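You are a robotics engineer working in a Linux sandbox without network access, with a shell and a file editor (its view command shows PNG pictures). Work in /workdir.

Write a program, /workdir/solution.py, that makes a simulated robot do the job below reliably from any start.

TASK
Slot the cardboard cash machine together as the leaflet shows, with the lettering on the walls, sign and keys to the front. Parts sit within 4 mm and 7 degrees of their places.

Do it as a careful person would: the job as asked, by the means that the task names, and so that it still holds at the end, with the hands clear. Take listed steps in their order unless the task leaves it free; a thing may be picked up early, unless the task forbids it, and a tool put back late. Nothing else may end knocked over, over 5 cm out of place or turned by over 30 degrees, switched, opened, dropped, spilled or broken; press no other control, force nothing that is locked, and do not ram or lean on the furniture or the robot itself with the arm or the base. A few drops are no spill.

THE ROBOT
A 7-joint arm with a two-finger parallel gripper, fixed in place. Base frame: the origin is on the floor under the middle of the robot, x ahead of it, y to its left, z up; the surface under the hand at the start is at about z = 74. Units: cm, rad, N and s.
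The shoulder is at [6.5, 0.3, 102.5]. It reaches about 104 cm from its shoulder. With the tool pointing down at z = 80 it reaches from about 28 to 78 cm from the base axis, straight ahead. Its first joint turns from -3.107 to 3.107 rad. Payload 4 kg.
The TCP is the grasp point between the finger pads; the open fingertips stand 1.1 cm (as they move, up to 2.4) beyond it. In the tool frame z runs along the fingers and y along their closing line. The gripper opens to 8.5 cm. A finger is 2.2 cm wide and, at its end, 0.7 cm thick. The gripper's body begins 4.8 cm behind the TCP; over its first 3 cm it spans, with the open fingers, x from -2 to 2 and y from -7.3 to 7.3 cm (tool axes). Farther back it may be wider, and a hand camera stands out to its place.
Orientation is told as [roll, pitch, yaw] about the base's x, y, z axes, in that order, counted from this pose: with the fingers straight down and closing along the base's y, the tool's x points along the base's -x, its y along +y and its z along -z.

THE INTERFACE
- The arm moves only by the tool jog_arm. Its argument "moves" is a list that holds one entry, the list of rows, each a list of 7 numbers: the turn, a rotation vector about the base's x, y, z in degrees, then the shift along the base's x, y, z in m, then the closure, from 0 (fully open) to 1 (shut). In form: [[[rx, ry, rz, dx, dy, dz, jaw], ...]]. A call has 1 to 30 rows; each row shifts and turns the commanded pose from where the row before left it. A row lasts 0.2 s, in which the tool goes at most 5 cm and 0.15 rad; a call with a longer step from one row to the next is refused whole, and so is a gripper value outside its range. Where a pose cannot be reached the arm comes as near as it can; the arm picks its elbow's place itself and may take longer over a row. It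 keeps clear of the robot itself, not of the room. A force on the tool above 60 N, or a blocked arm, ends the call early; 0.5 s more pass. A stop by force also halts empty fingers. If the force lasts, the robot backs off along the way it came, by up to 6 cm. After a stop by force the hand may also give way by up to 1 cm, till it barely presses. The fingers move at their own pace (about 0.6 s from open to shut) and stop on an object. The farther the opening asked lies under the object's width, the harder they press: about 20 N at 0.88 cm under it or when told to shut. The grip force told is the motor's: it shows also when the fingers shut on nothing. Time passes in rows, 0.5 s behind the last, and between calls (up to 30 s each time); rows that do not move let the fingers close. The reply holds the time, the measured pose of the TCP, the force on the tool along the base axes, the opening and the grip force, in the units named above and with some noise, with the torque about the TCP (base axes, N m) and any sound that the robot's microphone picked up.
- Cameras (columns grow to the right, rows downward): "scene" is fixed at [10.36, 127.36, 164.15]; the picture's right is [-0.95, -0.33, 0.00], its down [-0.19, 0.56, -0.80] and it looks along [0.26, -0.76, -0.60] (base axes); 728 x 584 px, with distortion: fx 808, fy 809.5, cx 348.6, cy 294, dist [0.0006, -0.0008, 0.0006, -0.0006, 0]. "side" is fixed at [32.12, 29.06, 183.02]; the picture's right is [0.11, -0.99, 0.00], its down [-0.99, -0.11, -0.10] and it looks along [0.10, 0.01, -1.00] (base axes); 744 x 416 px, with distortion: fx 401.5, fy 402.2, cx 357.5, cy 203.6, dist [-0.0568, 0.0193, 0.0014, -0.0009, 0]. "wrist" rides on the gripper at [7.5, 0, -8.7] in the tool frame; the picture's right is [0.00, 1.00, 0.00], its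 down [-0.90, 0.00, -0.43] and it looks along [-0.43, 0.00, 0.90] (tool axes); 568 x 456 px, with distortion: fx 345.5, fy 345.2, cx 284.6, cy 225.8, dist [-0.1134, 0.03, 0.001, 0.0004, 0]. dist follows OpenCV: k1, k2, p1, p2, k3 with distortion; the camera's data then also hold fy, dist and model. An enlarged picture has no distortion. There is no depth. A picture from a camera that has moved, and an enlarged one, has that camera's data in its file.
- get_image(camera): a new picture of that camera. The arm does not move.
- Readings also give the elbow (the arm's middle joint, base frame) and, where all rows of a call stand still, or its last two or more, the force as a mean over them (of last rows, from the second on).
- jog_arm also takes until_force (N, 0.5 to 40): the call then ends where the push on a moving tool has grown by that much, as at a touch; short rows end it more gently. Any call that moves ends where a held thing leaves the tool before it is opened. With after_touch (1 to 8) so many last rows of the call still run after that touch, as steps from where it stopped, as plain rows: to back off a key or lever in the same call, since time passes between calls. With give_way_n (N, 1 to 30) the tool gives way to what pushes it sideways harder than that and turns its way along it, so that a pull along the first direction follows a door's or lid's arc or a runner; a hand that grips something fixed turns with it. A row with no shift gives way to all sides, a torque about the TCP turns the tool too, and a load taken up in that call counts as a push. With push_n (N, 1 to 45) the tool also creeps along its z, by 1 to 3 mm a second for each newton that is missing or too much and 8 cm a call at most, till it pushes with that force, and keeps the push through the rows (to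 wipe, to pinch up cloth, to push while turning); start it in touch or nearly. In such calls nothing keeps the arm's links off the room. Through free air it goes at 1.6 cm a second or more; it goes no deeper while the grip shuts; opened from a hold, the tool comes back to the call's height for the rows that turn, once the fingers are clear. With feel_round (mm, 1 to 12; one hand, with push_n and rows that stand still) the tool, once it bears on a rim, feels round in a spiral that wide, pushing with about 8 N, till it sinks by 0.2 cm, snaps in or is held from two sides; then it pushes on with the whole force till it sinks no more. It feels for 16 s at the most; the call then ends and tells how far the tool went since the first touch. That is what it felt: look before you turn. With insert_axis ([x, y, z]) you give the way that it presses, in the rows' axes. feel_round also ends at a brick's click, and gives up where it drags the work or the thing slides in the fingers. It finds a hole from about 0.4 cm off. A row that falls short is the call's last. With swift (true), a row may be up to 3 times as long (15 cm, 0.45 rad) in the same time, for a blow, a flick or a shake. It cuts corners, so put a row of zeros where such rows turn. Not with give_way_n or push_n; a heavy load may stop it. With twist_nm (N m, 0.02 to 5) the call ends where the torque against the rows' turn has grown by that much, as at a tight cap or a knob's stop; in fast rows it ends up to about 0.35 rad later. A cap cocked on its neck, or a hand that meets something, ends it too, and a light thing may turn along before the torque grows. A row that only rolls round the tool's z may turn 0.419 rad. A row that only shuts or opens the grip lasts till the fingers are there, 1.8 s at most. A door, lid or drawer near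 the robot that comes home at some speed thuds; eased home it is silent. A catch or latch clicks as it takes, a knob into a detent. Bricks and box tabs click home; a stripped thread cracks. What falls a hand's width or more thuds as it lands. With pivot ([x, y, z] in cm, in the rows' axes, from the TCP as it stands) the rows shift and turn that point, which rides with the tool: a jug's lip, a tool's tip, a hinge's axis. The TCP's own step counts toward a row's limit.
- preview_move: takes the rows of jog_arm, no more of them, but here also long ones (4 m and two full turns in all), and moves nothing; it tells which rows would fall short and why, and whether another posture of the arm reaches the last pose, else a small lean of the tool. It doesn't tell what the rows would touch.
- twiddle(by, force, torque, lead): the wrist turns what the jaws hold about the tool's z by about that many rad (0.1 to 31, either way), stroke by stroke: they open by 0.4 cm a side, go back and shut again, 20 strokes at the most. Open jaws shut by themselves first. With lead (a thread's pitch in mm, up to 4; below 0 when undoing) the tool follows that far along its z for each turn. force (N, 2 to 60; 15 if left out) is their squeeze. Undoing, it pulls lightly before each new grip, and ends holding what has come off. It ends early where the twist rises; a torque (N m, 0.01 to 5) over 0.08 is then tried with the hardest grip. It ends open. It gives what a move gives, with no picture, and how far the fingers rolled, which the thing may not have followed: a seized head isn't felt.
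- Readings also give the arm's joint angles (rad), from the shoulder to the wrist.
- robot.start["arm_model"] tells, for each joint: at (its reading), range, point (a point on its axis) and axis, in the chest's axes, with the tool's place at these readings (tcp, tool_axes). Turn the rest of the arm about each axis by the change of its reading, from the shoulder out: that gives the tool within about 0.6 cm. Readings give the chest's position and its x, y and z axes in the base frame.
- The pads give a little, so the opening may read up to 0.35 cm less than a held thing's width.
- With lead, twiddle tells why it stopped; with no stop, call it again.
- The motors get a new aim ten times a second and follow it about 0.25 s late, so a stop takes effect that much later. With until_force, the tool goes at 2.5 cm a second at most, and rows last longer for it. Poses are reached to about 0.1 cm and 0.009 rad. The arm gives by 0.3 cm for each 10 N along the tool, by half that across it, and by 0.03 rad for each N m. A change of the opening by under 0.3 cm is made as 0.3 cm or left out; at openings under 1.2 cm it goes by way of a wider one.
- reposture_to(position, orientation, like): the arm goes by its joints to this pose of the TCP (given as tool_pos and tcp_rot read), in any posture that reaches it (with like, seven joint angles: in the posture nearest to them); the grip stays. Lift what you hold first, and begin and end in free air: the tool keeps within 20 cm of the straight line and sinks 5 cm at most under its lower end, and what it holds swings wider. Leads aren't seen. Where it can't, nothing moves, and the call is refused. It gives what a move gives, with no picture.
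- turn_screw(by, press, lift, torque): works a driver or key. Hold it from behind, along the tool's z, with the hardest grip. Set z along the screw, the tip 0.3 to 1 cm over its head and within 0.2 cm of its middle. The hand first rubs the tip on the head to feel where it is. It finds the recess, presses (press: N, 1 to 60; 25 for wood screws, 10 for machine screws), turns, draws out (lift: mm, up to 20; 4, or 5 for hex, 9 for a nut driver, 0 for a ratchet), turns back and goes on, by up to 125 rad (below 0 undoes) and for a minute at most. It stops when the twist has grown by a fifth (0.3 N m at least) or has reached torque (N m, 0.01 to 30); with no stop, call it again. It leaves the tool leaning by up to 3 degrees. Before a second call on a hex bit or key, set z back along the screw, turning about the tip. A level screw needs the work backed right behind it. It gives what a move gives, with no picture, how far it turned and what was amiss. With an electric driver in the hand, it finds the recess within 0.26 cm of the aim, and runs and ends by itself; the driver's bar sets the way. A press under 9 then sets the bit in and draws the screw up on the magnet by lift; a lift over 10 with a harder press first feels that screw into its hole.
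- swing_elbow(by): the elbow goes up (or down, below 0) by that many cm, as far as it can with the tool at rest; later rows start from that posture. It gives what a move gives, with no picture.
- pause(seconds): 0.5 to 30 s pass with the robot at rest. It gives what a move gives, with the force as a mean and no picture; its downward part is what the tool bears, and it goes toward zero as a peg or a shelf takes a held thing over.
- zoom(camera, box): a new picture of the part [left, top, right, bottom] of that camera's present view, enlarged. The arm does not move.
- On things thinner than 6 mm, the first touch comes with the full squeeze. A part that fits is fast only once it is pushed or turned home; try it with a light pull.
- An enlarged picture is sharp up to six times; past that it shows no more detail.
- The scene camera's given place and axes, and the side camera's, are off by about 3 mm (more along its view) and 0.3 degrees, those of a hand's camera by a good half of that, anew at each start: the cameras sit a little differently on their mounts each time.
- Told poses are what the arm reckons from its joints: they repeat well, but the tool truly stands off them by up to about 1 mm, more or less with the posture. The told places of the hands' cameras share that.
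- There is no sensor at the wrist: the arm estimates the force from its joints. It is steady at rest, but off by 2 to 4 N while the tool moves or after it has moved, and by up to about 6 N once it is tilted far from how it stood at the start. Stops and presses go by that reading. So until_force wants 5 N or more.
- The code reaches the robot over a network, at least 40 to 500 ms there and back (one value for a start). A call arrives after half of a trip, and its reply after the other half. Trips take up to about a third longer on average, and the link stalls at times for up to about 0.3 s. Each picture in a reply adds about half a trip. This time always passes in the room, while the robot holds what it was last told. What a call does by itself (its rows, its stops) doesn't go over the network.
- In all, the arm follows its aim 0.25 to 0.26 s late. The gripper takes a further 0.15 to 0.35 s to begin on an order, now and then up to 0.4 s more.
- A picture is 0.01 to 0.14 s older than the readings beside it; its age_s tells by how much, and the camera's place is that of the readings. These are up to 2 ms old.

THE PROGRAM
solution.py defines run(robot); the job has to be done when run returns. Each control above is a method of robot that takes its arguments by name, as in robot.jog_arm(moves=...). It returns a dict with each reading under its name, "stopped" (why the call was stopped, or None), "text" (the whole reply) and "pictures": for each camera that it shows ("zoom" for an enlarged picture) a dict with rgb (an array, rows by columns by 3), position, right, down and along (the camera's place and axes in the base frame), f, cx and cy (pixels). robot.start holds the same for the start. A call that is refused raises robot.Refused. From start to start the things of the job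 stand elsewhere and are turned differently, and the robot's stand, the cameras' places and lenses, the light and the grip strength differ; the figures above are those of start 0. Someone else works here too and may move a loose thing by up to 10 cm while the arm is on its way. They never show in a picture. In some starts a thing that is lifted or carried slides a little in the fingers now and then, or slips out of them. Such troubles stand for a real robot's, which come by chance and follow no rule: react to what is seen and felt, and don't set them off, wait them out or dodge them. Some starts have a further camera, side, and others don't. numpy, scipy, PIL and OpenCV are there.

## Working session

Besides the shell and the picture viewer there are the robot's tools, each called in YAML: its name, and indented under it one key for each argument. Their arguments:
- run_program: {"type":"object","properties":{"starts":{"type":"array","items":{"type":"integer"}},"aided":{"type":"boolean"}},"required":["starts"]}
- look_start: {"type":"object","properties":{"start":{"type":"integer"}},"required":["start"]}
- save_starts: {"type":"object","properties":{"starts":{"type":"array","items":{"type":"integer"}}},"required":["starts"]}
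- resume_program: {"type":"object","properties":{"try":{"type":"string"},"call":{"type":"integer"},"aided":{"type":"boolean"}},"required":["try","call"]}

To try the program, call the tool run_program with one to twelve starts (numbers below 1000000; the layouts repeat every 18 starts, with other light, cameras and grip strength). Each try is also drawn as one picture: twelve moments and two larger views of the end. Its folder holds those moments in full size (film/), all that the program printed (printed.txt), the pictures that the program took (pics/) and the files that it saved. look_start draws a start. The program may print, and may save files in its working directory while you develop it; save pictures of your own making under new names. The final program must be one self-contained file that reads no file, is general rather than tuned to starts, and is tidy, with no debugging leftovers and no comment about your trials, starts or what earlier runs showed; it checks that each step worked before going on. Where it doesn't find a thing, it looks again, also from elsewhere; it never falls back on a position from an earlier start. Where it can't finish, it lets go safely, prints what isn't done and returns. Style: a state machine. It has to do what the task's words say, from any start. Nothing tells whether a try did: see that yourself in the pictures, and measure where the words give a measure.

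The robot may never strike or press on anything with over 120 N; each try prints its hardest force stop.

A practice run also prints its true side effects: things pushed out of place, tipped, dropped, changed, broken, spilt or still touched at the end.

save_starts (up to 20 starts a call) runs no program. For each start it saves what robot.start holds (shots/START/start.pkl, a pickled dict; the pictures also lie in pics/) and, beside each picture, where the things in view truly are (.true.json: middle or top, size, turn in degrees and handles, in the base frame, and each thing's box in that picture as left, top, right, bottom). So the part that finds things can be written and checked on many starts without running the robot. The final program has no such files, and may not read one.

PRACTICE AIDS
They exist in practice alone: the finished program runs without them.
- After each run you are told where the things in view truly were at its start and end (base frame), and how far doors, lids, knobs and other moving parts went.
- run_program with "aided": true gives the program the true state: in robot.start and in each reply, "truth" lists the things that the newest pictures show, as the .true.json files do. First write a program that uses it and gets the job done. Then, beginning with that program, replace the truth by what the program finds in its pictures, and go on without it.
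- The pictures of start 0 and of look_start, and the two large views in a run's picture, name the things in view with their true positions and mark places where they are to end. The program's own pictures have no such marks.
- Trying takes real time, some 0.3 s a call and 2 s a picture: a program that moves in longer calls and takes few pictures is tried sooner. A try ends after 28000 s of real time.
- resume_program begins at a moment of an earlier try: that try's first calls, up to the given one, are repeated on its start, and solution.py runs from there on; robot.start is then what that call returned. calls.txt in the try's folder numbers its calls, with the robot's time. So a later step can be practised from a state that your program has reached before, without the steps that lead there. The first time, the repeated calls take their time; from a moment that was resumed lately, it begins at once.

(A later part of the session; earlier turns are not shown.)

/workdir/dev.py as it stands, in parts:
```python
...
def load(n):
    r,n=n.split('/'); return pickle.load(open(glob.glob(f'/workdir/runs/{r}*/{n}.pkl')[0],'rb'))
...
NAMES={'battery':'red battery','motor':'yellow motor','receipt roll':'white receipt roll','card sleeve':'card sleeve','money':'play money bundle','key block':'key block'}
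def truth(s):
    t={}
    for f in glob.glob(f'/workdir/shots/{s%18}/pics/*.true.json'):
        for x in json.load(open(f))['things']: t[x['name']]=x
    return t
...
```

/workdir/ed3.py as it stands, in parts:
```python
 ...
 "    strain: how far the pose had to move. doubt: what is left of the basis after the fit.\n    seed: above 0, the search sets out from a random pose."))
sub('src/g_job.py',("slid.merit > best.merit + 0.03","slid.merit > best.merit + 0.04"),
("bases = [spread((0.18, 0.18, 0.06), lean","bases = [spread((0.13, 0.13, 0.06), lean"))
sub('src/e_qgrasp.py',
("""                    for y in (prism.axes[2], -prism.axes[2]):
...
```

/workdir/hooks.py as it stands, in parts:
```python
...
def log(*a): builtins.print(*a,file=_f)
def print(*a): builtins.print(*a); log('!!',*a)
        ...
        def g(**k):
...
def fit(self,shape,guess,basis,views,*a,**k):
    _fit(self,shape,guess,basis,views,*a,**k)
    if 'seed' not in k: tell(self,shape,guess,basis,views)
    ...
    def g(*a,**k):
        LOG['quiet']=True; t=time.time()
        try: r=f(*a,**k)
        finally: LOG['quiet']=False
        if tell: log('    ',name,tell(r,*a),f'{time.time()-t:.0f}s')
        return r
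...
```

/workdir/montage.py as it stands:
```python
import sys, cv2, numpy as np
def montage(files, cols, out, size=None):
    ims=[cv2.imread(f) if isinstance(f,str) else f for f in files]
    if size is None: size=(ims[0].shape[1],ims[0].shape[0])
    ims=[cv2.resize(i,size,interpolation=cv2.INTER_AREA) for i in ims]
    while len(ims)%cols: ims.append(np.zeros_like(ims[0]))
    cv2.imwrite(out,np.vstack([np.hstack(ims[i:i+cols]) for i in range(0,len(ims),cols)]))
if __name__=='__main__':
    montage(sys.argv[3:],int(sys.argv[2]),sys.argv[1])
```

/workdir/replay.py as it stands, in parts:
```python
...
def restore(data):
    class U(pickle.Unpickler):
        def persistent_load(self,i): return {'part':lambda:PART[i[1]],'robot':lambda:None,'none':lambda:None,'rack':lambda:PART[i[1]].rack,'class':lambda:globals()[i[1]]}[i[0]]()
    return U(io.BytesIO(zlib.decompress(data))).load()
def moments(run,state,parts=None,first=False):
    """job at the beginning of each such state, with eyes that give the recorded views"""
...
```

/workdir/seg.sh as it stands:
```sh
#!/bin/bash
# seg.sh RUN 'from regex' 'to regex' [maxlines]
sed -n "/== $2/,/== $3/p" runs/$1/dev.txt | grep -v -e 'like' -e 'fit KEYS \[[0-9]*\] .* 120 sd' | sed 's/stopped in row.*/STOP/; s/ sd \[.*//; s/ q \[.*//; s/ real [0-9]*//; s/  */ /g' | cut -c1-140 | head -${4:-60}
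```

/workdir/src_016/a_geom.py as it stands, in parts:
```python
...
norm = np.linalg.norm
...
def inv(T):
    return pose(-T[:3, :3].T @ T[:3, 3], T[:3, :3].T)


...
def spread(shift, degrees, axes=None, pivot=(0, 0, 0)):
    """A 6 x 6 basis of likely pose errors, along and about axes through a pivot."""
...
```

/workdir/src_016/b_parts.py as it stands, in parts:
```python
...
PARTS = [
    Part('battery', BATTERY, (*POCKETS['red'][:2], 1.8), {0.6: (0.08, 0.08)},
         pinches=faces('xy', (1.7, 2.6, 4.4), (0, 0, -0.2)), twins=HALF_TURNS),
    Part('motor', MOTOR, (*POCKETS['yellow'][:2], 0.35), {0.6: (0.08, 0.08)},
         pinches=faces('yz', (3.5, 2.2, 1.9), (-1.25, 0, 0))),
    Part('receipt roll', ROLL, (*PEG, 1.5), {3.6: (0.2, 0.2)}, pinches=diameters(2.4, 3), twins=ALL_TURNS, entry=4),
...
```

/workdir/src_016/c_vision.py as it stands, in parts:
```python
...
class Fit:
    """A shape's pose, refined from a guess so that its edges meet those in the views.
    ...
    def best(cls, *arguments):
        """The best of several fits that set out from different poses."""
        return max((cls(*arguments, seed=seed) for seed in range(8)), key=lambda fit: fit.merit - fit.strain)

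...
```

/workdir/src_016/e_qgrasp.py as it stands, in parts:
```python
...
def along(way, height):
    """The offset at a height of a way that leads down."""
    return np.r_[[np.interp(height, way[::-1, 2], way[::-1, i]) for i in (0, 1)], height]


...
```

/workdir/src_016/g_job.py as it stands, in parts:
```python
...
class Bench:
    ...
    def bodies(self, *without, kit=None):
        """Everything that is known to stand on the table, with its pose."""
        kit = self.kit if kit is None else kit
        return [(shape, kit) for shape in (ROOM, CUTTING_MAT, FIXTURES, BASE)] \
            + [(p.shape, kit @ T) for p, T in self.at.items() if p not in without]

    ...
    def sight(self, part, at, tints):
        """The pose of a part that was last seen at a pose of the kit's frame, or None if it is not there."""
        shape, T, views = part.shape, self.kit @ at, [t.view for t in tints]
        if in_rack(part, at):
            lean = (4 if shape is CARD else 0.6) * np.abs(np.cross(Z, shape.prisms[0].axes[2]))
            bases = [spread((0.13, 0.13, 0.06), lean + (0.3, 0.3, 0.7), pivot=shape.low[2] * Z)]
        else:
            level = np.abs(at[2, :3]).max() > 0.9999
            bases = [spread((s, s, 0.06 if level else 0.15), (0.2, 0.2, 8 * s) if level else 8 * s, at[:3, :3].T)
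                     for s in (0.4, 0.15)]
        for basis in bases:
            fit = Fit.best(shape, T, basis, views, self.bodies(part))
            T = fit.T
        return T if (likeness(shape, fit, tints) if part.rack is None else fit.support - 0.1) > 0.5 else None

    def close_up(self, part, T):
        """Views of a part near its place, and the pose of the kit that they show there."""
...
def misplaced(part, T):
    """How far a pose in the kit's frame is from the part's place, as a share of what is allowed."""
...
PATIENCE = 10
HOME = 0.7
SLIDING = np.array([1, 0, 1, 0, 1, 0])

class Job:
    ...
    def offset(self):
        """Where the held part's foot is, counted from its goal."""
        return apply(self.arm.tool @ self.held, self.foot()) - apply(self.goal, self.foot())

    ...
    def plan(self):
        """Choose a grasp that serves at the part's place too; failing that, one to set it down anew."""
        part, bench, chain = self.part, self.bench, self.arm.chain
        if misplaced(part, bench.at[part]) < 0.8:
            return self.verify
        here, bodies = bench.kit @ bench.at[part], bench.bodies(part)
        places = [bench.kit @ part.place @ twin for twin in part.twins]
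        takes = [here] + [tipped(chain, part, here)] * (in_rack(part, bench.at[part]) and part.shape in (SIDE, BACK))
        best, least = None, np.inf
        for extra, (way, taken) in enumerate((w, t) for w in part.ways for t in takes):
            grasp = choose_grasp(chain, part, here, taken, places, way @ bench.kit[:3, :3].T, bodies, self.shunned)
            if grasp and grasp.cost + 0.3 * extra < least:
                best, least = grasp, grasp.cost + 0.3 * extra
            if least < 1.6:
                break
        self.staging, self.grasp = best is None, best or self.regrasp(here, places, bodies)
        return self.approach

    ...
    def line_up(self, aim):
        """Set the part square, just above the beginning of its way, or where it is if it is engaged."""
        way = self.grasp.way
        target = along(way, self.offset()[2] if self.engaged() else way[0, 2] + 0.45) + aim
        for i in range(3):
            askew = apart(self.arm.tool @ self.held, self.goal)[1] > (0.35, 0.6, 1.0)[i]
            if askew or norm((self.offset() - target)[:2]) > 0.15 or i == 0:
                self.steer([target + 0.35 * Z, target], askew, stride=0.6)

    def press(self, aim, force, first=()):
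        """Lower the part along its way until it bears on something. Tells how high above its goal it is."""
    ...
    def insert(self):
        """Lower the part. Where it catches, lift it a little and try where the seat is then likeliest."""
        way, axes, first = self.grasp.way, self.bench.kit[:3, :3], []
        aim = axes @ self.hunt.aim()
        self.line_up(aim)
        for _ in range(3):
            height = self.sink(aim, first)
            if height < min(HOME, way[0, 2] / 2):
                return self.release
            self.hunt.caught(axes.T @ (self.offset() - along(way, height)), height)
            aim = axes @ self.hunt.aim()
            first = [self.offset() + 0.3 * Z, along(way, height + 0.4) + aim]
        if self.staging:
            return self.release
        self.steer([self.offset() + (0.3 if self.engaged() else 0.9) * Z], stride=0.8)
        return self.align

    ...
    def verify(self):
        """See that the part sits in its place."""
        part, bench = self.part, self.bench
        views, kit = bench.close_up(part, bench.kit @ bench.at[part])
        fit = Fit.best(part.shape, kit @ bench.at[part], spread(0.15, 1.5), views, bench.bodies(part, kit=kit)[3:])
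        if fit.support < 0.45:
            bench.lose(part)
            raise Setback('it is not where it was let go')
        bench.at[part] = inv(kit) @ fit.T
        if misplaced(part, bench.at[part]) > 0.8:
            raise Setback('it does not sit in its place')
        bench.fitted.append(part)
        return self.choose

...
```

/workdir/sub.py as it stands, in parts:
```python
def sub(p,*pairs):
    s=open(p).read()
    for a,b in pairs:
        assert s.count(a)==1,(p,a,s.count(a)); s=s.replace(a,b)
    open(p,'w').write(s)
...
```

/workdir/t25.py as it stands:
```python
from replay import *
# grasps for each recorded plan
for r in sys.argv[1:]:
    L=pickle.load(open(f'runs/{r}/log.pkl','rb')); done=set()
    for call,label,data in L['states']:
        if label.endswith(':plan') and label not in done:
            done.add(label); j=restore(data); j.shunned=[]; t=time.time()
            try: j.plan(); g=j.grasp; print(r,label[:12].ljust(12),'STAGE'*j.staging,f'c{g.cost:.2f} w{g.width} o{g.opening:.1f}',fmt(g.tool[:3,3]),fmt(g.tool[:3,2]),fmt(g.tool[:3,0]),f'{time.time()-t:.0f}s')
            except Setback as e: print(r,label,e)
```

View /workdir/v/o.png

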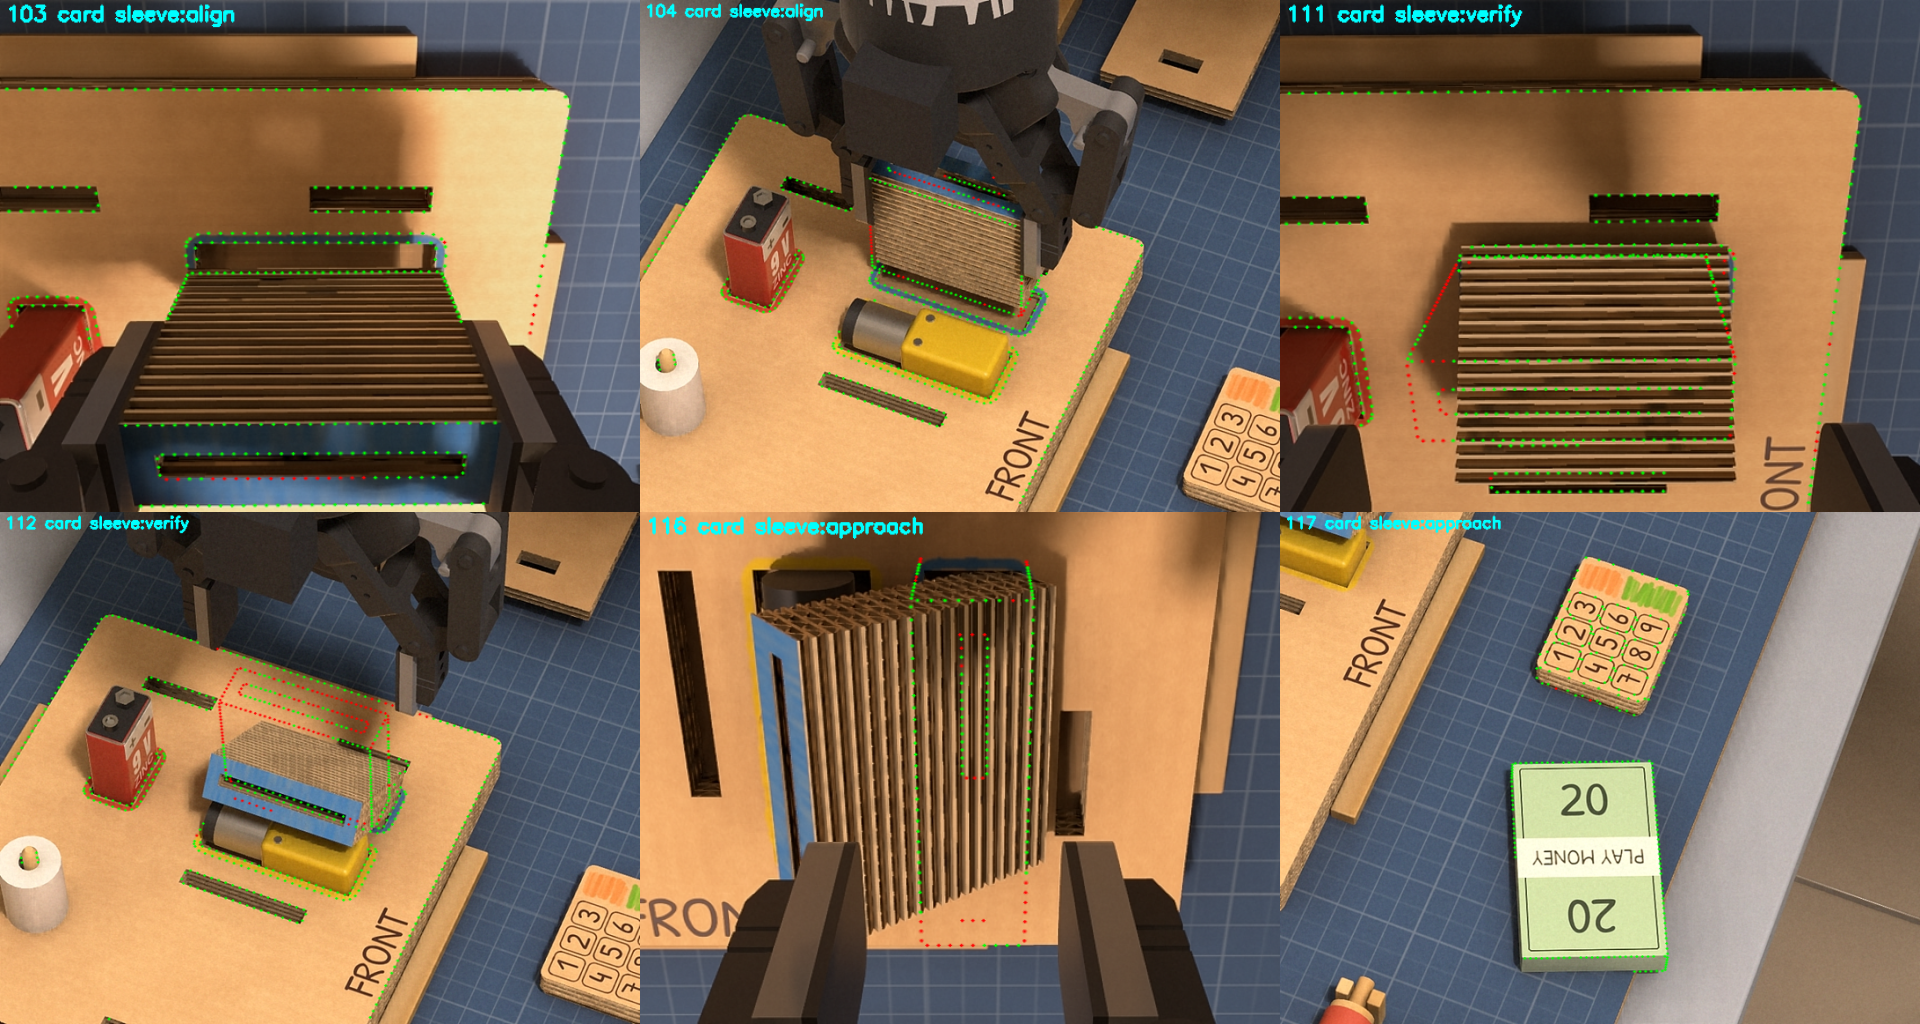

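```bash
cd /workdir; ./seg.sh 016_start14 'front wall:align' 'front wall:recover' 24 | cut -c1-118;  ./seg.sh 016_start14 'card:approach' 'card:align' 40 | grep -v '^==' | cut -c1-118 | uniq; ./seg.sh 016_start22 'deck:release' 'deck:recover' 10 | cut -c1-118; grep -A3 'shifted' -B3 runs/016_start1/dev.txt | grep -e 'fit B' -e 'fit K' | cut -c1-90
```

```text
== front wall:align call 305
 fit group [306] [0.08 0.00 0.04 0.05 0.01 0.11] 0.96/0.58 500
 fit group [307] [-0.12 0.07 -0.05 -0.06 0.10 -0.10] 0.95/0.59 500
 fit FRONT [306, 307] [ 0.04 -0.04 0.07 -0.02 0.29 0.04] 0.95/0.66 356
 fit FRONT [306, 307] [ 0.04 -0.04 0.12 -0.07 0.31 0.05] 0.94/0.66 354
 fit FRONT [306, 307] [-0.00 -0.01 -0.02 0.04 0.10 0.02] 0.96/0.66 354
 fit group [306, 307] [-0.03 -0.02 -0.04 -0.01 0.04 0.02] 0.97/0.63 598
== front wall:insert call 307
 308 jog 2 t 451.8 off [0.04 0.00 6.38] rot [-0.05 0.00 -0.19] F [-0.4, 0.6, 0.4] w 0.61 25.1 3s 
 309 jog 20 un=6 t 456.5 off [0.02 0.01 1.39] rot [-0.05 0.00 -0.19] F [-1.1, 1.3, 1.6] w 0.61 24.8 9s 
 310 jog 10 un=6 t 458.6 off [0.07 0.02 0.75] rot [-0.05 -0.11 -0.13] F [-1.4, 1.2, 2.3] w 0.61 25.1 6s STOP
 311 jog 8 un=9 t 460.6 off [0.10 0.16 0.65] rot [-0.05 -0.40 -0.13] F [-1.4, 1.3, 2.0] w 0.61 24.5 7s STOP
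== front wall:release call 311
 312 jog 1 t 461.9 off [-0.05 0.09 0.65] rot [ 0.24 0.29 -0.07] F [-2.1, 2.8, 3.4] w 1.69 0.1 5s 
 313 jog 4 t 463.5 [42.11, -40.41, 87.46] F [-0.1, 1.9, -0.1] w 1.69 0.1 3s 
== front wall:verify call 313
 fit group [314] [ 0.11 0.01 -0.01 0.03 0.04 0.08] 0.92/0.56 500
 fit group [315] [-0.10 0.03 -0.05 -0.07 0.15 -0.07] 0.94/0.60 500
 fit FRONT [314, 315] [-0.19 -0.04 -0.34 -0.09 0.58 -0.08] 0.99/0.70 409
!! front wall: it does not sit in its place
== front wall:recover call 315
== front wall:align call 324
 fit group [325] [ 0.14 -0.00 0.01 0.03 0.03 0.03] 0.92/0.58 471
 fit group [326] [-0.09 0.04 -0.06 -0.04 0.22 -0.10] 0.94/0.61 500
 398 jog 12 t 599.0 [15.04, -55.08, 87.58] F [-1.5, 0.7, -0.5] w 1.22 0.0
 fit CARD [399] [-0.04 0.01 -0.02 6.10 0.01 -0.50] 0.97/0.68 147
!! card: it has been shifted
 401 jog 4 t 601.9 [15.07, -55.07, 91.62] F [-1.1, 1.6, -0.9] w 1.84 0.2 2s 
 choose_grasp c1.06 w0.3 o1.3 r1.3 tcp[0.00 0.00 5.02] z[-0.00 0.00 -1.00] cam[ 1.00 0.00 -0.00] 0s
 403 jog 3 t 603.6 [14.34, -55.74, 87.53] F [-0.1, 0.4, -1.2] w 1.22 0.1 1s 
 fit CARD [404] [-0.02 -0.03 -0.01 0.01 0.19 0.39] 0.99/0.74 144
 406 jog 1 t 605.5 [14.37, -55.78, 87.06] F [-0.2, 0.9, -0.2] w 1.22 0.2 1s 
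 407 jog 7 un=7 t 607.6 [14.52, -55.47, 84.37] F [0.5, 0.6, 0.7] w 1.22 0.2 2s 
 408 jog 2 un=7 t 608.7 [14.67, -55.51, 83.91] F [0.3, 0.1, 0.2] w 1.22 0.1 1s 
 409 jog 1 t 610.2 [14.7, -55.43, 83.86] F [0.0, 0.1, -0.3] w 0.29 20.9 3s 
 410 jog 2 t 611.4 off [-12.67 -25.93 -0.41] rot [ 5.62 0.18 -0.04] F [0.3, 0.2, -0.1] w 0.0 21.1 4s 
!! card: it has slipped out of the fingers
 411 jog 4 t 613.1 [14.23, -55.84, 89.64] F [-0.6, 0.3, -0.3] w 0.61 0.2 3s 
 413 jog 12 t 617.2 [38.22, -51.6, 102.44] F [0.1, 0.7, -0.2] w 8.5 0.0
 417 jog 6 t 620.0 [48.25, -41.59, 102.56] F [-0.3, 0.7, 1.2] w 8.5 0.0 2s 
 fit CARD [414, 415, 418, 419] [ 0.18 0.05 0.03 0.97 0.31 -2.49] 0.99/0.63 296
 choose_grasp c1.43 w0.3 o1.3 r1.3 tcp[-0.19 0.00 5.30] z[ 0.38 0.00 -0.92] cam[0.92 0.00 0.38] 0s
 421 jog 14 t 625.9 [13.55, -54.85, 87.02] F [-0.7, 0.6, 1.3] w 1.3 0.1
 fit CARD [422] [-0.08 -0.07 -0.03 0.33 -0.08 1.78] 0.99/0.75 73
 424 jog 1 t 627.6 [13.54, -55.04, 86.65] F [-0.2, 0.8, 1.5] w 1.3 0.1 1s 
 425 jog 5 un=7 t 629.3 [14.29, -55.47, 84.51] F [-0.7, 0.5, 1.6] w 1.3 0.0 2s 
 426 jog 1 un=7 t 630.3 [14.49, -55.57, 84.08] F [-0.8, 0.7, 1.8] w 1.3 0.0 1s 
 427 jog 1 t 631.6 [14.47, -55.57, 84.11] F [-0.9, 0.5, 2.1] w 0.32 21.0 3s 
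 428 jog 2 t 632.8 off [-12.60 -25.76 -0.42] rot [ 7.44 0.40 -1.00] F [-1.0, 1.2, 1.6] w 0.29 21.1 4s 
 430 jog 14 t 636.6 off [-0.01 0.04 7.35] rot [0.11 0.15 0.12] F [0.5, 0.4, 1.0] w 0.29 21.1
== deck:release call 329
 330 jog 1 t 482.2 off [0.02 0.03 0.06] rot [ 0.32 -0.45 -0.04] F [-2.6, 2.3, -0.7] w 2.89 0.1 3s 
 331 jog 3 t 483.5 [49.11, 38.7, 88.49] F [-3.4, 2.0, 0.2] w 2.89 0.0 1s 
== deck:verify call 331
 fit group [332] [ 0.05 -0.03 0.02 0.04 -0.01 0.25] 0.90/0.61 147
 fit group [333] [ 0.00 -0.01 0.01 -0.14 0.06 -0.20] 0.93/0.60 339
 fit DECK [332, 333] [-0.09 -0.02 0.33 -3.13 0.45 -0.47] 0.98/0.73 499
!! deck: it does not sit in its place
== deck:recover call 333
== deck:release call 350
     fit BATTERY [31] [ 0.01 -0.06  0.05 -0.26 -2.93 -7.71] 0.97/0.64 118 sd [0.07 0.01 0.
     fit BATTERY [31] [ 0.17  0.01  0.02 -0.29  1.58 -1.34] 0.94/0.67 87 sd [0.06 0.01 0.0
     fit KEYS [375] [-0.03 -0.08 -0.16  0.96 -7.54  0.39] 1.00/0.75 260 sd [0.01 0.00 0.02
     fit KEYS [375] [ 0.00  0.00 -0.00  0.00 -0.03 -0.00] 1.00/0.75 260 sd [0.01 0.00 0.02
```

```bash
cd /workdir; cat > t26.py <<'E'
from replay import *
# where loose parts were found, against the layout's truth
for d in sorted(sum((glob.glob('runs/'+a) for a in sys.argv[1:]),[])):
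    s=int(d.split('start')[1]); L=pickle.load(open(d+'/log.pkl','rb')); t=truth(s); out=[]; done=set()
    for call,label,data in L['states']:
        n,st=label.split(':')
        if st=='grip' and n not in done:
            done.add(n); j=restore(data); p=j.grasp.taken[:3,3]
            if n in NAMES: e=norm(p[:2]-t[NAMES[n]]['middle'][:2])
            else: e=norm((p-(j.bench.kit@j.part.rack)[:3,3])[:2])
            if e>0.7: out.append(f'{n} {e:.1f}')
    print(d,out)
E
python t26.py '01[456]*'; cat > t27.py <<'E'
from replay import *
# verify: per-view support for the part, and for the next part (absent) at its place
for r in sys.argv[1:]:
  for j in moments(r,'verify'):
    b=j.bench; p=j.part; views,kit=b.close_up(p,b.kit@b.at[p])
    f=Fit.best(p.shape,kit@b.at[p],spread(0.15,1.5),views,b.bodies(p,kit=kit)[3:])
    s=lambda f:' '.join(f'{np.mean(m[4]>.15):.2f}/{m[4].mean():.2f}({len(m[4])})' for m in f.matches)
    o=''
    k=PARTS.index(p)
    if k<18:
        q=PARTS[k+1]; g=Fit.best(q.shape,kit@q.place,spread(0.15,1.5),views,b.bodies(q,kit=kit)[3:]); o=f'| absent {g.support:.2f}/{g.merit:.2f} '+s(g)
    print(r[9:],p.name[:10].ljust(10),f'm{misplaced(p,inv(kit)@f.T):.2f} {f.support:.2f}/{f.merit:.2f}',s(f),o)
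E
(python t27.py 016_start14 016_start1 > /tmp/a.txt & python t27.py 016_start20 016_start22 > /tmp/b.txt; wait); cat /tmp/a.txt /tmp/b.txt > /tmp/c.txt; echo lowest present; sed 's/|.*//' /tmp/c.txt | awk '{for(i=1;i<=NF;i++) if ($i ~ /^m[0-9]/) print $(i+1), $0}' | sort | head -8; echo highest absent; grep absent /tmp/c.txt | sed 's/\(.\{13\}\).*| absent\(.*\)/\2 after \1/' | sort -r | head -8; echo misplaced; grep -o '^.*m[0-9.]* ' /tmp/c.txt | awk '{print $NF,$0}' | sort -r | head -8
```

```text
lowest present
0.63/0.38 14 card sleev m1.11 0.63/0.38 0.76/0.59(216) 0.50/0.18(222) 
0.91/0.62 1 right side m0.15 0.91/0.62 0.89/0.59(218) 0.93/0.65(260) 
0.91/0.64 14 sign       m0.34 0.91/0.64 0.79/0.55(68) 1.00/0.71(92) 
0.93/0.63 1 back wall  m0.44 0.93/0.63 0.97/0.72(132) 0.91/0.59(260) 
0.94/0.62 1 left beare m0.22 0.94/0.62 0.95/0.65(148) 0.94/0.61(260) 
0.95/0.60 14 left beare m0.08 0.95/0.60 0.94/0.67(152) 0.95/0.56(206) 
0.95/0.63 20 right side m0.25 0.95/0.63 0.95/0.64(204) 0.95/0.62(260) 
0.95/0.64 14 left side  m0.29 0.95/0.64 0.94/0.65(211) 0.96/0.63(260) 
highest absent
 1.00/0.77 1.00/0.84(24) 1.00/0.70(27) after 22 key block 
 0.99/0.74 1.00/0.86(24) 0.98/0.68(43) after 20 key block 
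 0.97/0.67 0.97/0.67(40) after 1 key block  
 0.92/0.66 0.92/0.66(89) after 14 deck      
 0.89/0.62 0.96/0.74(74) 0.83/0.52(94) after 22 deck      
 0.83/0.49 0.83/0.49(120) after 1 money      
 0.81/0.63 1.00/0.91(26) 0.78/0.57(130) after 14 key block 
 0.81/0.42 0.50/0.29(4) 0.86/0.44(28) after 20 right side
misplaced
m1.34 22 deck       m1.34 
m1.11 14 card sleev m1.11 
m0.83 14 front wall m0.83 
m0.72 14 card       m0.72 
m0.53 14 back wall  m0.53 
m0.44 1 back wall  m0.44 
m0.40 14 front wall m0.40 
m0.34 14 sign       m0.34 Traceback (most recent call last):
  File "/workdir/t26.py", line 9, in <module>
    if n in NAMES: e=norm(p[:2]-t[NAMES[n]]['middle'][:2])
                                ~~~~~~~~~~~^^^^^^^^^^
KeyError: 'middle'
```

```bash
cd /workdir; python -c "
from dev import *
print(truth(0)['red battery'])"; sed -i "s/t\[NAMES\[n\]\]\['middle'\]/next(v for k,v in t[NAMES[n]].items() if k.startswith('mid') or k.startswith('cent') or k=='position')/" t26.py; python t26.py '01[456]*' 2>&1 | tail -13
```

```text
{'name': 'red battery', 'centre': [34.0, -4.7, 77.2], 'size': [2.6, 1.7, 4.8], 'yaw': -123.0, 'tilt': 0, 'foot_top_z': [74.8, 79.5], 'box': [440, 233, 456, 259]}
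runs/014_start0 []
runs/014_start3 []
runs/014_start5 []
runs/014_start9 []
runs/015_start1 []
runs/015_start10 []
runs/015_start14 []
runs/015_start8 []
runs/016_start1 []
runs/016_start14 []
runs/016_start20 []
runs/016_start22 []
```

```bash
cd /workdir; grep -h -B2 -e 'left the tool' -e 'slipped' -e 'stopped on its' runs/015_start14/dev.txt runs/016_start14/dev.txt | grep jog | cut -c1-210 | sed 's/  */ /g; s/ q \[[^]]*\]//'; grep -B4 'left bearer: the arm' runs/015_start1/dev.txt | grep jog | cut -c1-250| sed 's/  */ /g; s/ q \[[^]]*\]//'; grep -h -i -e slip -e 'left the' -e 'drop' runs/01[456]*/calls.txt | cut -c1-200 | head
```

```text
 57 jog 3 t 82.1 off [-14.13 -24.43 0.76] rot [ 0.04 0.29 30.18] F [-0.8, 1.1, -0.8] w 2.2 17.1 5s 
 59 jog 13 t 83.9 off [-12.68 -22.09 6.54] rot [-0.34 -0.16 27.05] F [-0.6, 0.3, -1.5] w 1.87 0.0 4s stopped in row 4: the held thing left the tool; stopped in row 4
 110 jog 2 t 147.1 off [-0.00 -0.02 4.46] rot [-0.11 0.13 0.03] F [-0.2, 1.4, -0.7] w 2.3 17.5 4s 
 111 jog 20 un=6 t 150.5 off [-0.00 0.06 2.63] rot [-0.11 0.13 0.03] F [-1.2, 1.3, 0.7] w 2.16 1.2 9s stopped in row 13: the held thing left the tool; stopped in row 13:the held thing left the tool; the c
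 409 jog 1 t 610.2 [14.7, -55.43, 83.86] F [0.0, 0.1, -0.3] w 0.29 20.9 3s 
 410 jog 2 t 611.4 off [-12.67 -25.93 -0.41] rot [ 5.62 0.18 -0.04] F [0.3, 0.2, -0.1] w 0.0 21.1 4s 
 137 jog 1 t 223.6 [37.89, 58.52, 80.26] F [1.3, -0.9, -0.5] w 0.59 33.5 5s hardest press of base, trunk or arm so far:90 N stops so far:6
 138 jog 2 t 224.8 off [-12.76 22.81 1.19] rot [ 1.10 -0.09 0.04] F [0.2, -0.3, -0.9] w 0.59 33.2 5s hardest press of base, trunk or arm so far:90 N stops so far:6
 140 jog 13 t 227.3 off [-8.24 14.75 7.00] rot [ 0.93 -0.37 0.08] F [1.2, -0.5, 0.1] w 0.39 0.1 5s stopped in row 6: the held thing left the tool; hardest press of base, trunk or arm so far:90 N stops so f
```

```bash
cd /workdir; cat > ed4.py <<'E'
from sub import *
sub('src/e_qgrasp.py',("cost = 0.5 / norm(patch.std(0)) + 0.1 * norm(centre - middle) \\","cost = 0.5 / norm(patch.std(0)) + 0.1 * norm(centre - middle) + 0.12 * width \\"))
sub('src/g_job.py',
("HOME = 0.7\n",""),
("""        way = self.grasp.way
        height, before = self.press(aim, 6, first), np.inf
        while 0.15 < height < min(before - 0.15, way[0, 2] - min(0.25, way[0, 2] / 2)):
            aim = (self.offset() - along(way, height)) * (1, 1, 0)
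            height, before = self.press(aim, 13 if height < HOME and not self.staging else 9), height
""","""        way = self.grasp.way
        height, before = self.press(aim, 6, first), np.inf
        while 0.15 < height < min(before - 0.15, way[0, 2] - 0.35):
            height, before = self.press((self.offset() - along(way, height)) * (1, 1, 0), 9), height
"""),
("if height < min(HOME, way[0, 2] / 2):","if height < np.clip(0.42 * way[0, 2], 0.2, 0.55):"),
("if fit.support < 0.45:\n            bench.lose","if fit.support < 0.8 or fit.merit < 0.48:\n            bench.lose"),
("fit.support - 0.1) > 0.5","fit.support - 0.22) > 0.5"),
("if least < 1.6:","if least < 1.7:"))
E
python ed4.py; python t25.py 016_start14 | grep -e sleeve -e money -e key -e batt; python build.py dev limit=2700 patience=5
```

```text
016_start14 battery:plan  c0.80 w1.7 o2.7 [ 0.00 -0.02  1.46] [ 0.00 -0.00 -1.00] [ 0.00 -1.00  0.00] 1s
016_start14 card sleeve:  c1.41 w1.8 o2.4 [-2.44  0.00  2.25] [ 0.26  0.00 -0.97] [ 0.97  0.00  0.26] 2s
016_start14 money:plan    c1.73 w8.0 o8.5 [ 0.00  0.00  0.88] [ 0.00 -0.00 -1.00] [ 0.00  1.00 -0.00] 1s
016_start14 key block:pl  c3.37 w5.6 o6.6 [ 1.59  0.00  1.99] [ 0.26  0.00 -0.97] [ 0.97  0.00  0.26] 2s
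2037 lines
```

run_program:
  starts: [23,24,25,27,28,29,31,34]

```text
start 23: the program ran to its end; ended at 612 s after 452 calls; force stops 0; side effects: none; picture: runs/017_start23/film.png
truly, at the start (base frame, cm): yellow motor middle [34.2, -9.5, 75.7], turned 179.0 degrees; red battery middle [36.4, 9.3, 77.2], turned 77.0 degrees; card sleeve middle [36.8, 2.0, 77.5], turned -5.0 degrees; white receipt roll middle [32.0, 7.7, 75.5], turned 74.0 degrees; roller bearer middle [40.0, 58.5, 77.4], turned 0.0 degrees; roller bearer middle [40.0, 54.3, 77.4], turned 0.0 degrees; note roller middle [37.0, 46.5, 76.3], turned 0.0 degrees; note roller middle [42.0, 46.5, 76.3], turned 0.0 degrees; play money bundle middle [35.6, 34.7, 75.4], turned 74.0 degrees; side wall middle [43.0, 67.5, 82.9], turned 0.0 degrees; side wall middle [43.0, 63.0, 82.9], turned 0.0 degrees; front wall middle [55.0, 0.0, 77.8], turned -90.0 degrees; back wall middle [65.0, 0.0, 81.8], turned -90.0 degrees; screen panel middle [60.0, 0.0, 78.8], turned -90.0 degrees; deck panel middle [60.8, 57.5, 77.0], turned -90.0 degrees; key block middle [32.5, 17.4, 75.2], turned 111.0 degrees
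truly, at the end (base frame, cm): yellow motor middle [52.2, 25.9, 76.9], turned 0.0 degrees; red battery middle [59.5, 24.9, 78.4], turned -90.0 degrees; card sleeve middle [52.3, 22.6, 78.7], turned 90.0 degrees; white receipt roll middle [59.9, 31.9, 78.1], turned 7.0 degrees; roller bearer middle [52.8, 35.8, 78.0], turned 0.0 degrees; roller bearer middle [52.8, 28.6, 78.0], turned 0.0 degrees; note roller middle [55.0, 32.2, 79.0], turned 167.0 degrees; note roller middle [50.6, 32.4, 79.0], turned 160.0 degrees; play money bundle middle [53.1, 32.1, 80.5], turned -90.0 degrees; side wall middle [55.0, 37.5, 83.5], turned 0.0 degrees; side wall middle [54.9, 20.5, 83.5], turned 0.0 degrees; front wall middle [48.4, 29.0, 79.6], turned -90.0 degrees; back wall middle [61.7, 29.0, 83.6], turned -90.0 degrees; screen panel middle [57.9, 29.0, 86.6], turned -90.0 degrees; deck panel middle [51.8, 28.9, 83.7], turned -90.0 degrees; key block middle [52.0, 29.4, 83.5], turned -90.0 degrees
motor: it does not sit in its place
fitted 19 sim 612.4 real 1213

start 24: the program ran to its end; ended at 622 s after 433 calls; force stops 0; side effects: none; picture: runs/017_start24/film.png
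truly, at the start (base frame, cm): yellow motor middle [40.8, 2.8, 75.7], turned -168.0 degrees; red battery middle [41.4, 9.6, 77.2], turned 145.0 degrees; card sleeve middle [44.3, -7.9, 77.5], turned -177.0 degrees; white receipt roll middle [44.3, 17.6, 76.3], turned -90.0 degrees; roller bearer middle [45.0, 58.5, 77.4], turned 0.0 degrees; roller bearer middle [45.0, 54.3, 77.4], turned 0.0 degrees; note roller middle [42.0, 46.5, 76.3], turned 0.0 degrees; note roller middle [47.0, 46.5, 76.3], turned 0.0 degrees; play money bundle middle [43.7, 34.5, 75.4], turned 0.0 degrees; side wall middle [48.0, 67.5, 82.9], turned 0.0 degrees; side wall middle [48.0, 63.0, 82.9], turned 0.0 degrees; front wall middle [60.0, 0.0, 77.8], turned -90.0 degrees; back wall middle [70.0, 0.0, 81.8], turned -90.0 degrees; screen panel middle [65.0, 0.0, 78.8], turned -90.0 degrees; deck panel middle [65.8, 57.5, 77.0], turned -90.0 degrees; key block middle [38.0, 24.5, 75.3], turned 76.0 degrees
truly, at the end (base frame, cm): yellow motor middle [57.3, 25.9, 76.9], turned 0.0 degrees; red battery middle [64.5, 25.0, 78.4], turned -90.0 degrees; card sleeve middle [57.3, 22.7, 78.7], turned 90.0 degrees; white receipt roll middle [64.8, 32.1, 78.1], turned -12.0 degrees; roller bearer middle [57.8, 35.9, 78.0], turned 0.0 degrees; roller bearer middle [57.8, 28.7, 78.0], turned 0.0 degrees; note roller middle [60.1, 32.3, 79.0], turned 179.0 degrees; note roller middle [55.6, 32.3, 79.0], turned 143.0 degrees; play money bundle middle [58.0, 32.2, 80.5], turned -90.0 degrees; side wall middle [60.1, 37.6, 83.5], turned 0.0 degrees; side wall middle [60.0, 20.5, 83.5], turned 0.0 degrees; front wall middle [53.5, 29.1, 79.6], turned -90.0 degrees; back wall middle [66.6, 29.1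, 83.6], turned -90.0 degrees; screen panel middle [63.1, 29.1, 86.6], turned -90.0 degrees; deck panel middle [57.0, 29.1, 83.6], turned -90.0 degrees; key block middle [57.0, 29.6, 83.5], turned -90.0 degrees
receipt roll: the receipt roll is not where it was
fitted 19 sim 621.5 real 1183

start 25: the program ran to its end; ended at 762 s after 420 calls; force stops 0; side effects: none; picture: runs/017_start25/film.png
truly, at the start (base frame, cm): yellow motor middle [43.3, 1.2, 75.7], turned 22.0 degrees; red battery middle [39.8, -5.8, 77.2], turned -126.0 degrees; card sleeve middle [41.1, -18.7, 77.5], turned 95.0 degrees; white receipt roll middle [35.8, 8.5, 75.1], turned -88.0 degrees; roller bearer middle [45.0, 48.5, 77.4], turned 0.0 degrees; roller bearer middle [45.0, 44.3, 77.4], turned 0.0 degrees; note roller middle [42.0, 36.5, 76.3], turned 0.0 degrees; note roller middle [47.0, 36.5, 76.3], turned 0.0 degrees; play money bundle middle [40.7, 25.7, 75.4], turned 15.0 degrees; side wall middle [48.0, 57.5, 82.9], turned 0.0 degrees; side wall middle [48.0, 53.0, 82.9], turned 0.0 degrees; front wall middle [60.0, -10.0, 77.8], turned -90.0 degrees; back wall middle [70.0, -10.0, 81.8], turned -90.0 degrees; screen panel middle [65.0, -10.0, 78.8], turned -90.0 degrees; deck panel middle [65.8, 47.5, 77.0], turned -90.0 degrees; key block middle [40.6, 14.1, 75.4], turned 93.0 degrees
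truly, at the end (base frame, cm): yellow motor middle [57.2, 15.9, 76.9], turned 0.0 degrees; red battery middle [64.5, 15.0, 78.4], turned -91.0 degrees; card sleeve middle [57.2, 12.7, 78.7], turned 90.0 degrees; white receipt roll middle [35.8, 8.7, 75.1], turned -87.0 degrees; roller bearer middle [57.8, 25.9, 78.0], turned 0.0 degrees; roller bearer middle [57.9, 18.6, 78.0], turned 0.0 degrees; note roller middle [60.1, 22.3, 79.0], turned -180.0 degrees; note roller middle [55.7, 22.2, 79.0], turned -180.0 degrees; play money bundle middle [58.1, 22.2, 80.5], turned 90.0 degrees; side wall middle [60.0, 27.5, 83.5], turned 0.0 degrees; side wall middle [60.0, 10.5, 83.5], turned 0.0 degrees; front wall middle [53.4, 19.0, 79.6], turned -90.0 degrees; back wall middle [66.6, 19.0, 83.6], turned -90.0 degrees; screen panel middle [63.0, 19.0, 86.6], turned -90.0 degrees; deck panel middle [56.9, 18.9, 83.6], turned -90.0 degrees; key block middle [57.0, 19.5, 83.5], turned -90.0 degrees
receipt roll: it has slipped out of the fingers
receipt roll: the receipt roll is not where it was
receipt roll: there is no way to take hold of it
receipt roll: there is no way to take hold of it
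receipt roll: there is no way to take hold of it
fitted 19 sim 762.4 real 1297

start 27: the program ran to its end; ended at 623 s after 410 calls; force stops 0; side effects: none; picture: runs/017_start27/film.png
truly, at the start (base frame, cm): yellow motor middle [33.6, -6.3, 75.7], turned -171.0 degrees; red battery middle [40.6, 4.2, 77.2], turned 52.0 degrees; card sleeve middle [40.1, -11.0, 77.5], turned 165.0 degrees; white receipt roll middle [35.5, 7.4, 76.3], turned -56.0 degrees; roller bearer middle [40.0, 58.5, 77.4], turned 0.0 degrees; roller bearer middle [40.0, 54.3, 77.4], turned 0.0 degrees; note roller middle [37.0, 46.5, 76.3], turned 0.0 degrees; note roller middle [42.0, 46.5, 76.3], turned 0.0 degrees; play money bundle middle [35.0, 34.8, 75.4], turned -79.0 degrees; side wall middle [43.0, 67.5, 82.9], turned 0.0 degrees; side wall middle [43.0, 63.0, 82.9], turned 0.0 degrees; front wall middle [55.0, 0.0, 77.8], turned -90.0 degrees; back wall middle [65.0, 0.0, 81.8], turned -90.0 degrees; screen panel middle [60.0, 0.0, 78.8], turned -90.0 degrees; deck panel middle [60.8, 57.5, 77.0], turned -90.0 degrees; key block middle [36.8, 25.4, 75.4], turned -81.0 degrees
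truly, at the end (base frame, cm): yellow motor middle [52.3, 26.0, 76.9], turned 0.0 degrees; red battery middle [59.5, 25.2, 78.4], turned 90.0 degrees; card sleeve middle [52.3, 22.8, 78.7], turned -90.0 degrees; white receipt roll middle [59.8, 32.2, 78.1], turned 31.0 degrees; roller bearer middle [52.8, 35.9, 78.0], turned 0.0 degrees; roller bearer middle [52.8, 28.7, 78.0], turned 0.0 degrees; note roller middle [55.1, 32.4, 79.0], turned 180.0 degrees; note roller middle [50.6, 32.4, 79.0], turned 175.0 degrees; play money bundle middle [53.0, 32.3, 80.5], turned -90.0 degrees; side wall middle [55.0, 37.6, 83.5], turned 0.0 degrees; side wall middle [55.1, 20.6, 83.5], turned 0.0 degrees; front wall middle [48.5, 29.0, 79.6], turned -90.0 degrees; back wall middle [61.7, 29.1, 83.6], turned -90.0 degrees; screen panel middle [58.1, 29.1, 86.6], turned -90.0 degrees; deck panel middle [52.0, 29.0, 83.6], turned -90.0 degrees; key block middle [52.2, 29.5, 83.5], turned -90.0 degrees
fitted 19 sim 622.5 real 1165

start 28: the program ran to its end; ended at 634 s after 439 calls; force stops 0; side effects: none; picture: runs/017_start28/film.png
truly, at the start (base frame, cm): yellow motor middle [42.1, 16.0, 75.3], turned 88.0 degrees; red battery middle [45.0, -6.9, 77.2], turned 159.0 degrees; card sleeve middle [50.7, 0.5, 77.5], turned -76.0 degrees; white receipt roll middle [49.3, 17.6, 76.3], turned -90.0 degrees; roller bearer middle [50.0, 58.5, 77.4], turned 0.0 degrees; roller bearer middle [50.0, 54.3, 77.4], turned 0.0 degrees; note roller middle [47.0, 46.5, 76.3], turned 0.0 degrees; note roller middle [52.0, 46.5, 76.3], turned 0.0 degrees; play money bundle middle [52.0, 36.9, 75.4], turned 0.0 degrees; side wall middle [53.0, 67.5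, 82.9], turned 0.0 degrees; side wall middle [53.0, 63.0, 82.9], turned 0.0 degrees; front wall middle [65.0, 0.0, 77.8], turned -90.0 degrees; back wall middle [75.0, 0.0, 81.8], turned -90.0 degrees; screen panel middle [70.0, 0.0, 78.8], turned -90.0 degrees; deck panel middle [70.9, 57.5, 77.0], turned -90.0 degrees; key block middle [44.7, 6.7, 75.4], turned -37.0 degrees
truly, at the end (base frame, cm): yellow motor middle [62.2, 25.9, 76.9], turned 0.0 degrees; red battery middle [69.5, 25.1, 78.4], turned -89.0 degrees; card sleeve middle [62.3, 22.8, 78.7], turned -90.0 degrees; white receipt roll middle [69.8, 32.1, 78.1], turned -126.0 degrees; roller bearer middle [62.8, 35.9, 78.0], turned 0.0 degrees; roller bearer middle [62.8, 28.7, 78.0], turned 0.0 degrees; note roller middle [65.0, 32.4, 79.0], turned 167.0 degrees; note roller middle [60.6, 32.5, 79.0], turned 160.0 degrees; play money bundle middle [63.0, 32.2, 80.5], turned -90.0 degrees; side wall middle [65.1, 37.6, 83.5], turned 0.0 degrees; side wall middle [65.0, 20.6, 83.5], turned 0.0 degrees; front wall middle [58.4, 29.1, 79.6], turned -90.0 degrees; back wall middle [71.6, 29.1, 83.6], turned -90.0 degrees; screen panel middle [68.1, 29.1, 86.6], turned -90.0 degrees; deck panel middle [61.9, 29.1, 83.6], turned -90.0 degrees; key block middle [62.1, 29.7, 83.5], turned -90.0 degrees
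card: it has been shifted
fitted 19 sim 634.3 real 1273

start 29: the program ran to its end; ended at 554 s after 408 calls; force stops 0; side effects: none; picture: runs/017_start29/film.png
truly, at the start (base frame, cm): yellow motor middle [38.1, -5.0, 75.7], turned 59.0 degrees; red battery middle [41.8, 23.9, 77.2], turned 10.0 degrees; card sleeve middle [48.1, -8.0, 77.3], turned -3.0 degrees; white receipt roll middle [37.2, 7.2, 75.5], turned -6.0 degrees; roller bearer middle [45.0, 63.5, 77.4], turned 0.0 degrees; roller bearer middle [45.0, 59.3, 77.4], turned 0.0 degrees; note roller middle [42.0, 51.5, 76.3], turned 0.0 degrees; note roller middle [47.0, 51.5, 76.3], turned 0.0 degrees; play money bundle middle [43.4, 41.1, 75.4], turned 171.0 degrees; side wall middle [48.0, 72.5, 82.9], turned 0.0 degrees; side wall middle [48.0, 68.0, 82.9], turned 0.0 degrees; front wall middle [60.0, 5.0, 77.8], turned -90.0 degrees; back wall middle [70.0, 5.0, 81.8], turned -90.0 degrees; screen panel middle [65.0, 5.0, 78.8], turned -90.0 degrees; deck panel middle [65.8, 62.5, 77.0], turned -90.0 degrees; key block middle [44.0, 29.5, 75.4], turned -90.0 degrees
truly, at the end (base frame, cm): yellow motor middle [57.3, 30.9, 76.9], turned 0.0 degrees; red battery middle [64.5, 30.0, 78.4], turned -90.0 degrees; card sleeve middle [57.3, 27.7, 78.7], turned -90.0 degrees; white receipt roll middle [64.9, 37.1, 78.1], turned -39.0 degrees; roller bearer middle [57.9, 40.9, 78.0], turned 0.0 degrees; roller bearer middle [57.9, 33.6, 78.0], turned 0.0 degrees; note roller middle [60.1, 37.3, 79.0], turned 0.0 degrees; note roller middle [55.7, 37.3, 79.0], turned -180.0 degrees; play money bundle middle [58.0, 37.2, 80.5], turned -90.0 degrees; side wall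 middle [60.0, 42.5, 83.5], turned 0.0 degrees; side wall middle [60.1, 25.5, 83.5], turned 0.0 degrees; front wall middle [53.5, 34.0, 79.6], turned -90.0 degrees; back wall middle [66.7, 34.0, 83.6], turned -90.0 degrees; screen panel middle [63.1, 34.0, 86.6], turned -90.0 degrees; deck panel middle [57.0, 34.0, 83.6], turned -90.0 degrees; key block middle [57.1, 34.4, 83.5], turned -90.0 degrees
fitted 19 sim 553.6 real 1076

start 31: the program ran to its end; ended at 1057 s after 646 calls; force stops 0; side effects: none; picture: runs/017_start31/film.png
truly, at the start (base frame, cm): yellow motor middle [49.3, -13.4, 75.7], turned 1.0 degrees; red battery middle [47.6, 23.5, 77.2], turned 117.0 degrees; card sleeve middle [49.5, -2.5, 77.5], turned -90.0 degrees; white receipt roll middle [40.6, 38.9, 75.1], turned 83.0 degrees; roller bearer middle [50.0, 53.5, 77.4], turned 0.0 degrees; roller bearer middle [50.0, 49.3, 77.4], turned 0.0 degrees; note roller middle [47.0, 41.5, 76.3], turned 0.0 degrees; note roller middle [52.0, 41.5, 76.3], turned 0.0 degrees; play money bundle middle [47.0, 29.6, 75.4], turned -78.0 degrees; side wall middle [53.0, 62.5, 82.9], turned 0.0 degrees; side wall middle [53.0, 58.0, 82.9], turned 0.0 degrees; front wall middle [65.0, -5.0, 77.8], turned -90.0 degrees; back wall middle [75.0, -5.0, 81.8], turned -90.0 degrees; screen panel middle [70.0, -5.0, 78.8], turned -90.0 degrees; deck panel middle [70.8, 52.5, 77.0], turned -90.0 degrees; key block middle [46.1, 14.7, 75.4], turned 163.0 degrees
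truly, at the end (base frame, cm): yellow motor middle [62.3, 21.0, 76.9], turned -1.0 degrees; red battery middle [69.5, 20.1, 78.4], turned -90.0 degrees; card sleeve middle [62.2, 17.9, 78.7], turned -90.0 degrees; white receipt roll middle [64.0, 26.8, 77.7], turned 51.0 degrees; roller bearer middle [62.9, 31.0, 78.0], turned 0.0 degrees; roller bearer middle [62.9, 23.6, 78.0], turned 0.0 degrees; note roller middle [65.0, 27.7, 79.7], turned 180.0 degrees; note roller middle [60.7, 27.5, 79.0], turned 1.0 degrees; play money bundle middle [62.4, 27.0, 80.8], turned 90.0 degrees; side wall middle [53.0, 62.5, 82.9], turned 0.0 degrees; side wall middle [53.0, 58.0, 82.9], turned 0.0 degrees; front wall middle [65.0, -5.0, 77.8], turned -90.0 degrees; back wall middle [75.0, -5.0, 81.8], turned -90.0 degrees; screen panel middle [70.0, -5.0, 78.8], turned -90.0 degrees; deck panel middle [70.8, 52.5, 77.0], turned -90.0 degrees; key block middle [46.1, 14.7, 75.4], turned 163.0 degrees
receipt roll: the arm was stopped on its way
receipt roll: the receipt roll is not where it was
receipt roll: the receipt roll is not where it was
receipt roll: the receipt roll is not where it was
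receipt roll: the receipt roll is not where it was
back roller: it does not go in
back roller: it does not sit in its place
back roller: it does not sit in its place
back roller: it does not sit in its place
back roller: the hand met something on its way in
money: it does not go in
money: the arm was stopped on its way
money: it does not go in
money: it does not go in
money: it does not go in
fitted 8 sim 1057.2 real 2190

start 34: the program ran to its end; ended at 736 s after 523 calls; force stops 0; side effects: none; picture: runs/017_start34/film.png
truly, at the start (base frame, cm): yellow motor middle [44.2, -14.5, 75.7], turned -35.0 degrees; red battery middle [44.5, 18.2, 77.2], turned 100.0 degrees; card sleeve middle [45.9, -2.6, 77.5], turned -147.0 degrees; white receipt roll middle [45.5, 12.0, 76.3], turned -64.0 degrees; roller bearer middle [50.0, 53.5, 77.4], turned 0.0 degrees; roller bearer middle [50.0, 49.3, 77.4], turned 0.0 degrees; note roller middle [47.0, 41.5, 76.3], turned 0.0 degrees; note roller middle [52.0, 41.5, 76.3], turned 0.0 degrees; play money bundle middle [46.6, 28.5, 75.4], turned 50.0 degrees; side wall middle [53.0, 62.5, 82.9], turned 0.0 degrees; side wall middle [53.0, 58.0, 82.9], turned 0.0 degrees; front wall middle [65.0, -5.0, 77.8], turned -90.0 degrees; back wall middle [75.0, -5.0, 81.8], turned -90.0 degrees; screen panel middle [70.0, -5.0, 78.8], turned -90.0 degrees; deck panel middle [70.8, 52.5, 77.0], turned -90.0 degrees; key block middle [49.0, 19.5, 75.4], turned -90.0 degrees
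truly, at the end (base frame, cm): yellow motor middle [62.3, 21.0, 76.9], turned 0.0 degrees; red battery middle [69.6, 20.2, 78.4], turned 90.0 degrees; card sleeve middle [62.2, 17.8, 78.7], turned -90.0 degrees; white receipt roll middle [69.9, 27.1, 78.1], turned -7.0 degrees; roller bearer middle [62.9, 30.9, 78.0], turned 0.0 degrees; roller bearer middle [62.9, 23.7, 78.0], turned 0.0 degrees; note roller middle [65.1, 27.4, 79.0], turned -179.0 degrees; note roller middle [60.7, 27.4, 79.0], turned -120.0 degrees; play money bundle middle [63.1, 27.3, 80.5], turned 90.0 degrees; side wall middle [64.3, 43.0, 76.4], turned -178.0 degrees; side wall middle [65.1, 15.7, 83.5], turned 0.0 degrees; front wall middle [58.5, 24.0, 79.6], turned -90.0 degrees; back wall middle [71.7, 24.2, 83.6], turned -90.0 degrees; screen panel middle [68.1, 24.2, 86.3], turned -90.0 degrees; deck panel middle [61.7, 24.2, 83.7], turned -89.0 degrees; key block middle [61.9, 24.6, 83.5], turned -89.0 degrees
front wall: it does not sit in its place
front wall: it does not sit in its place
back wall: it does not sit in its place
card: it has been shifted
fitted 19 sim 735.6 real 1584
```

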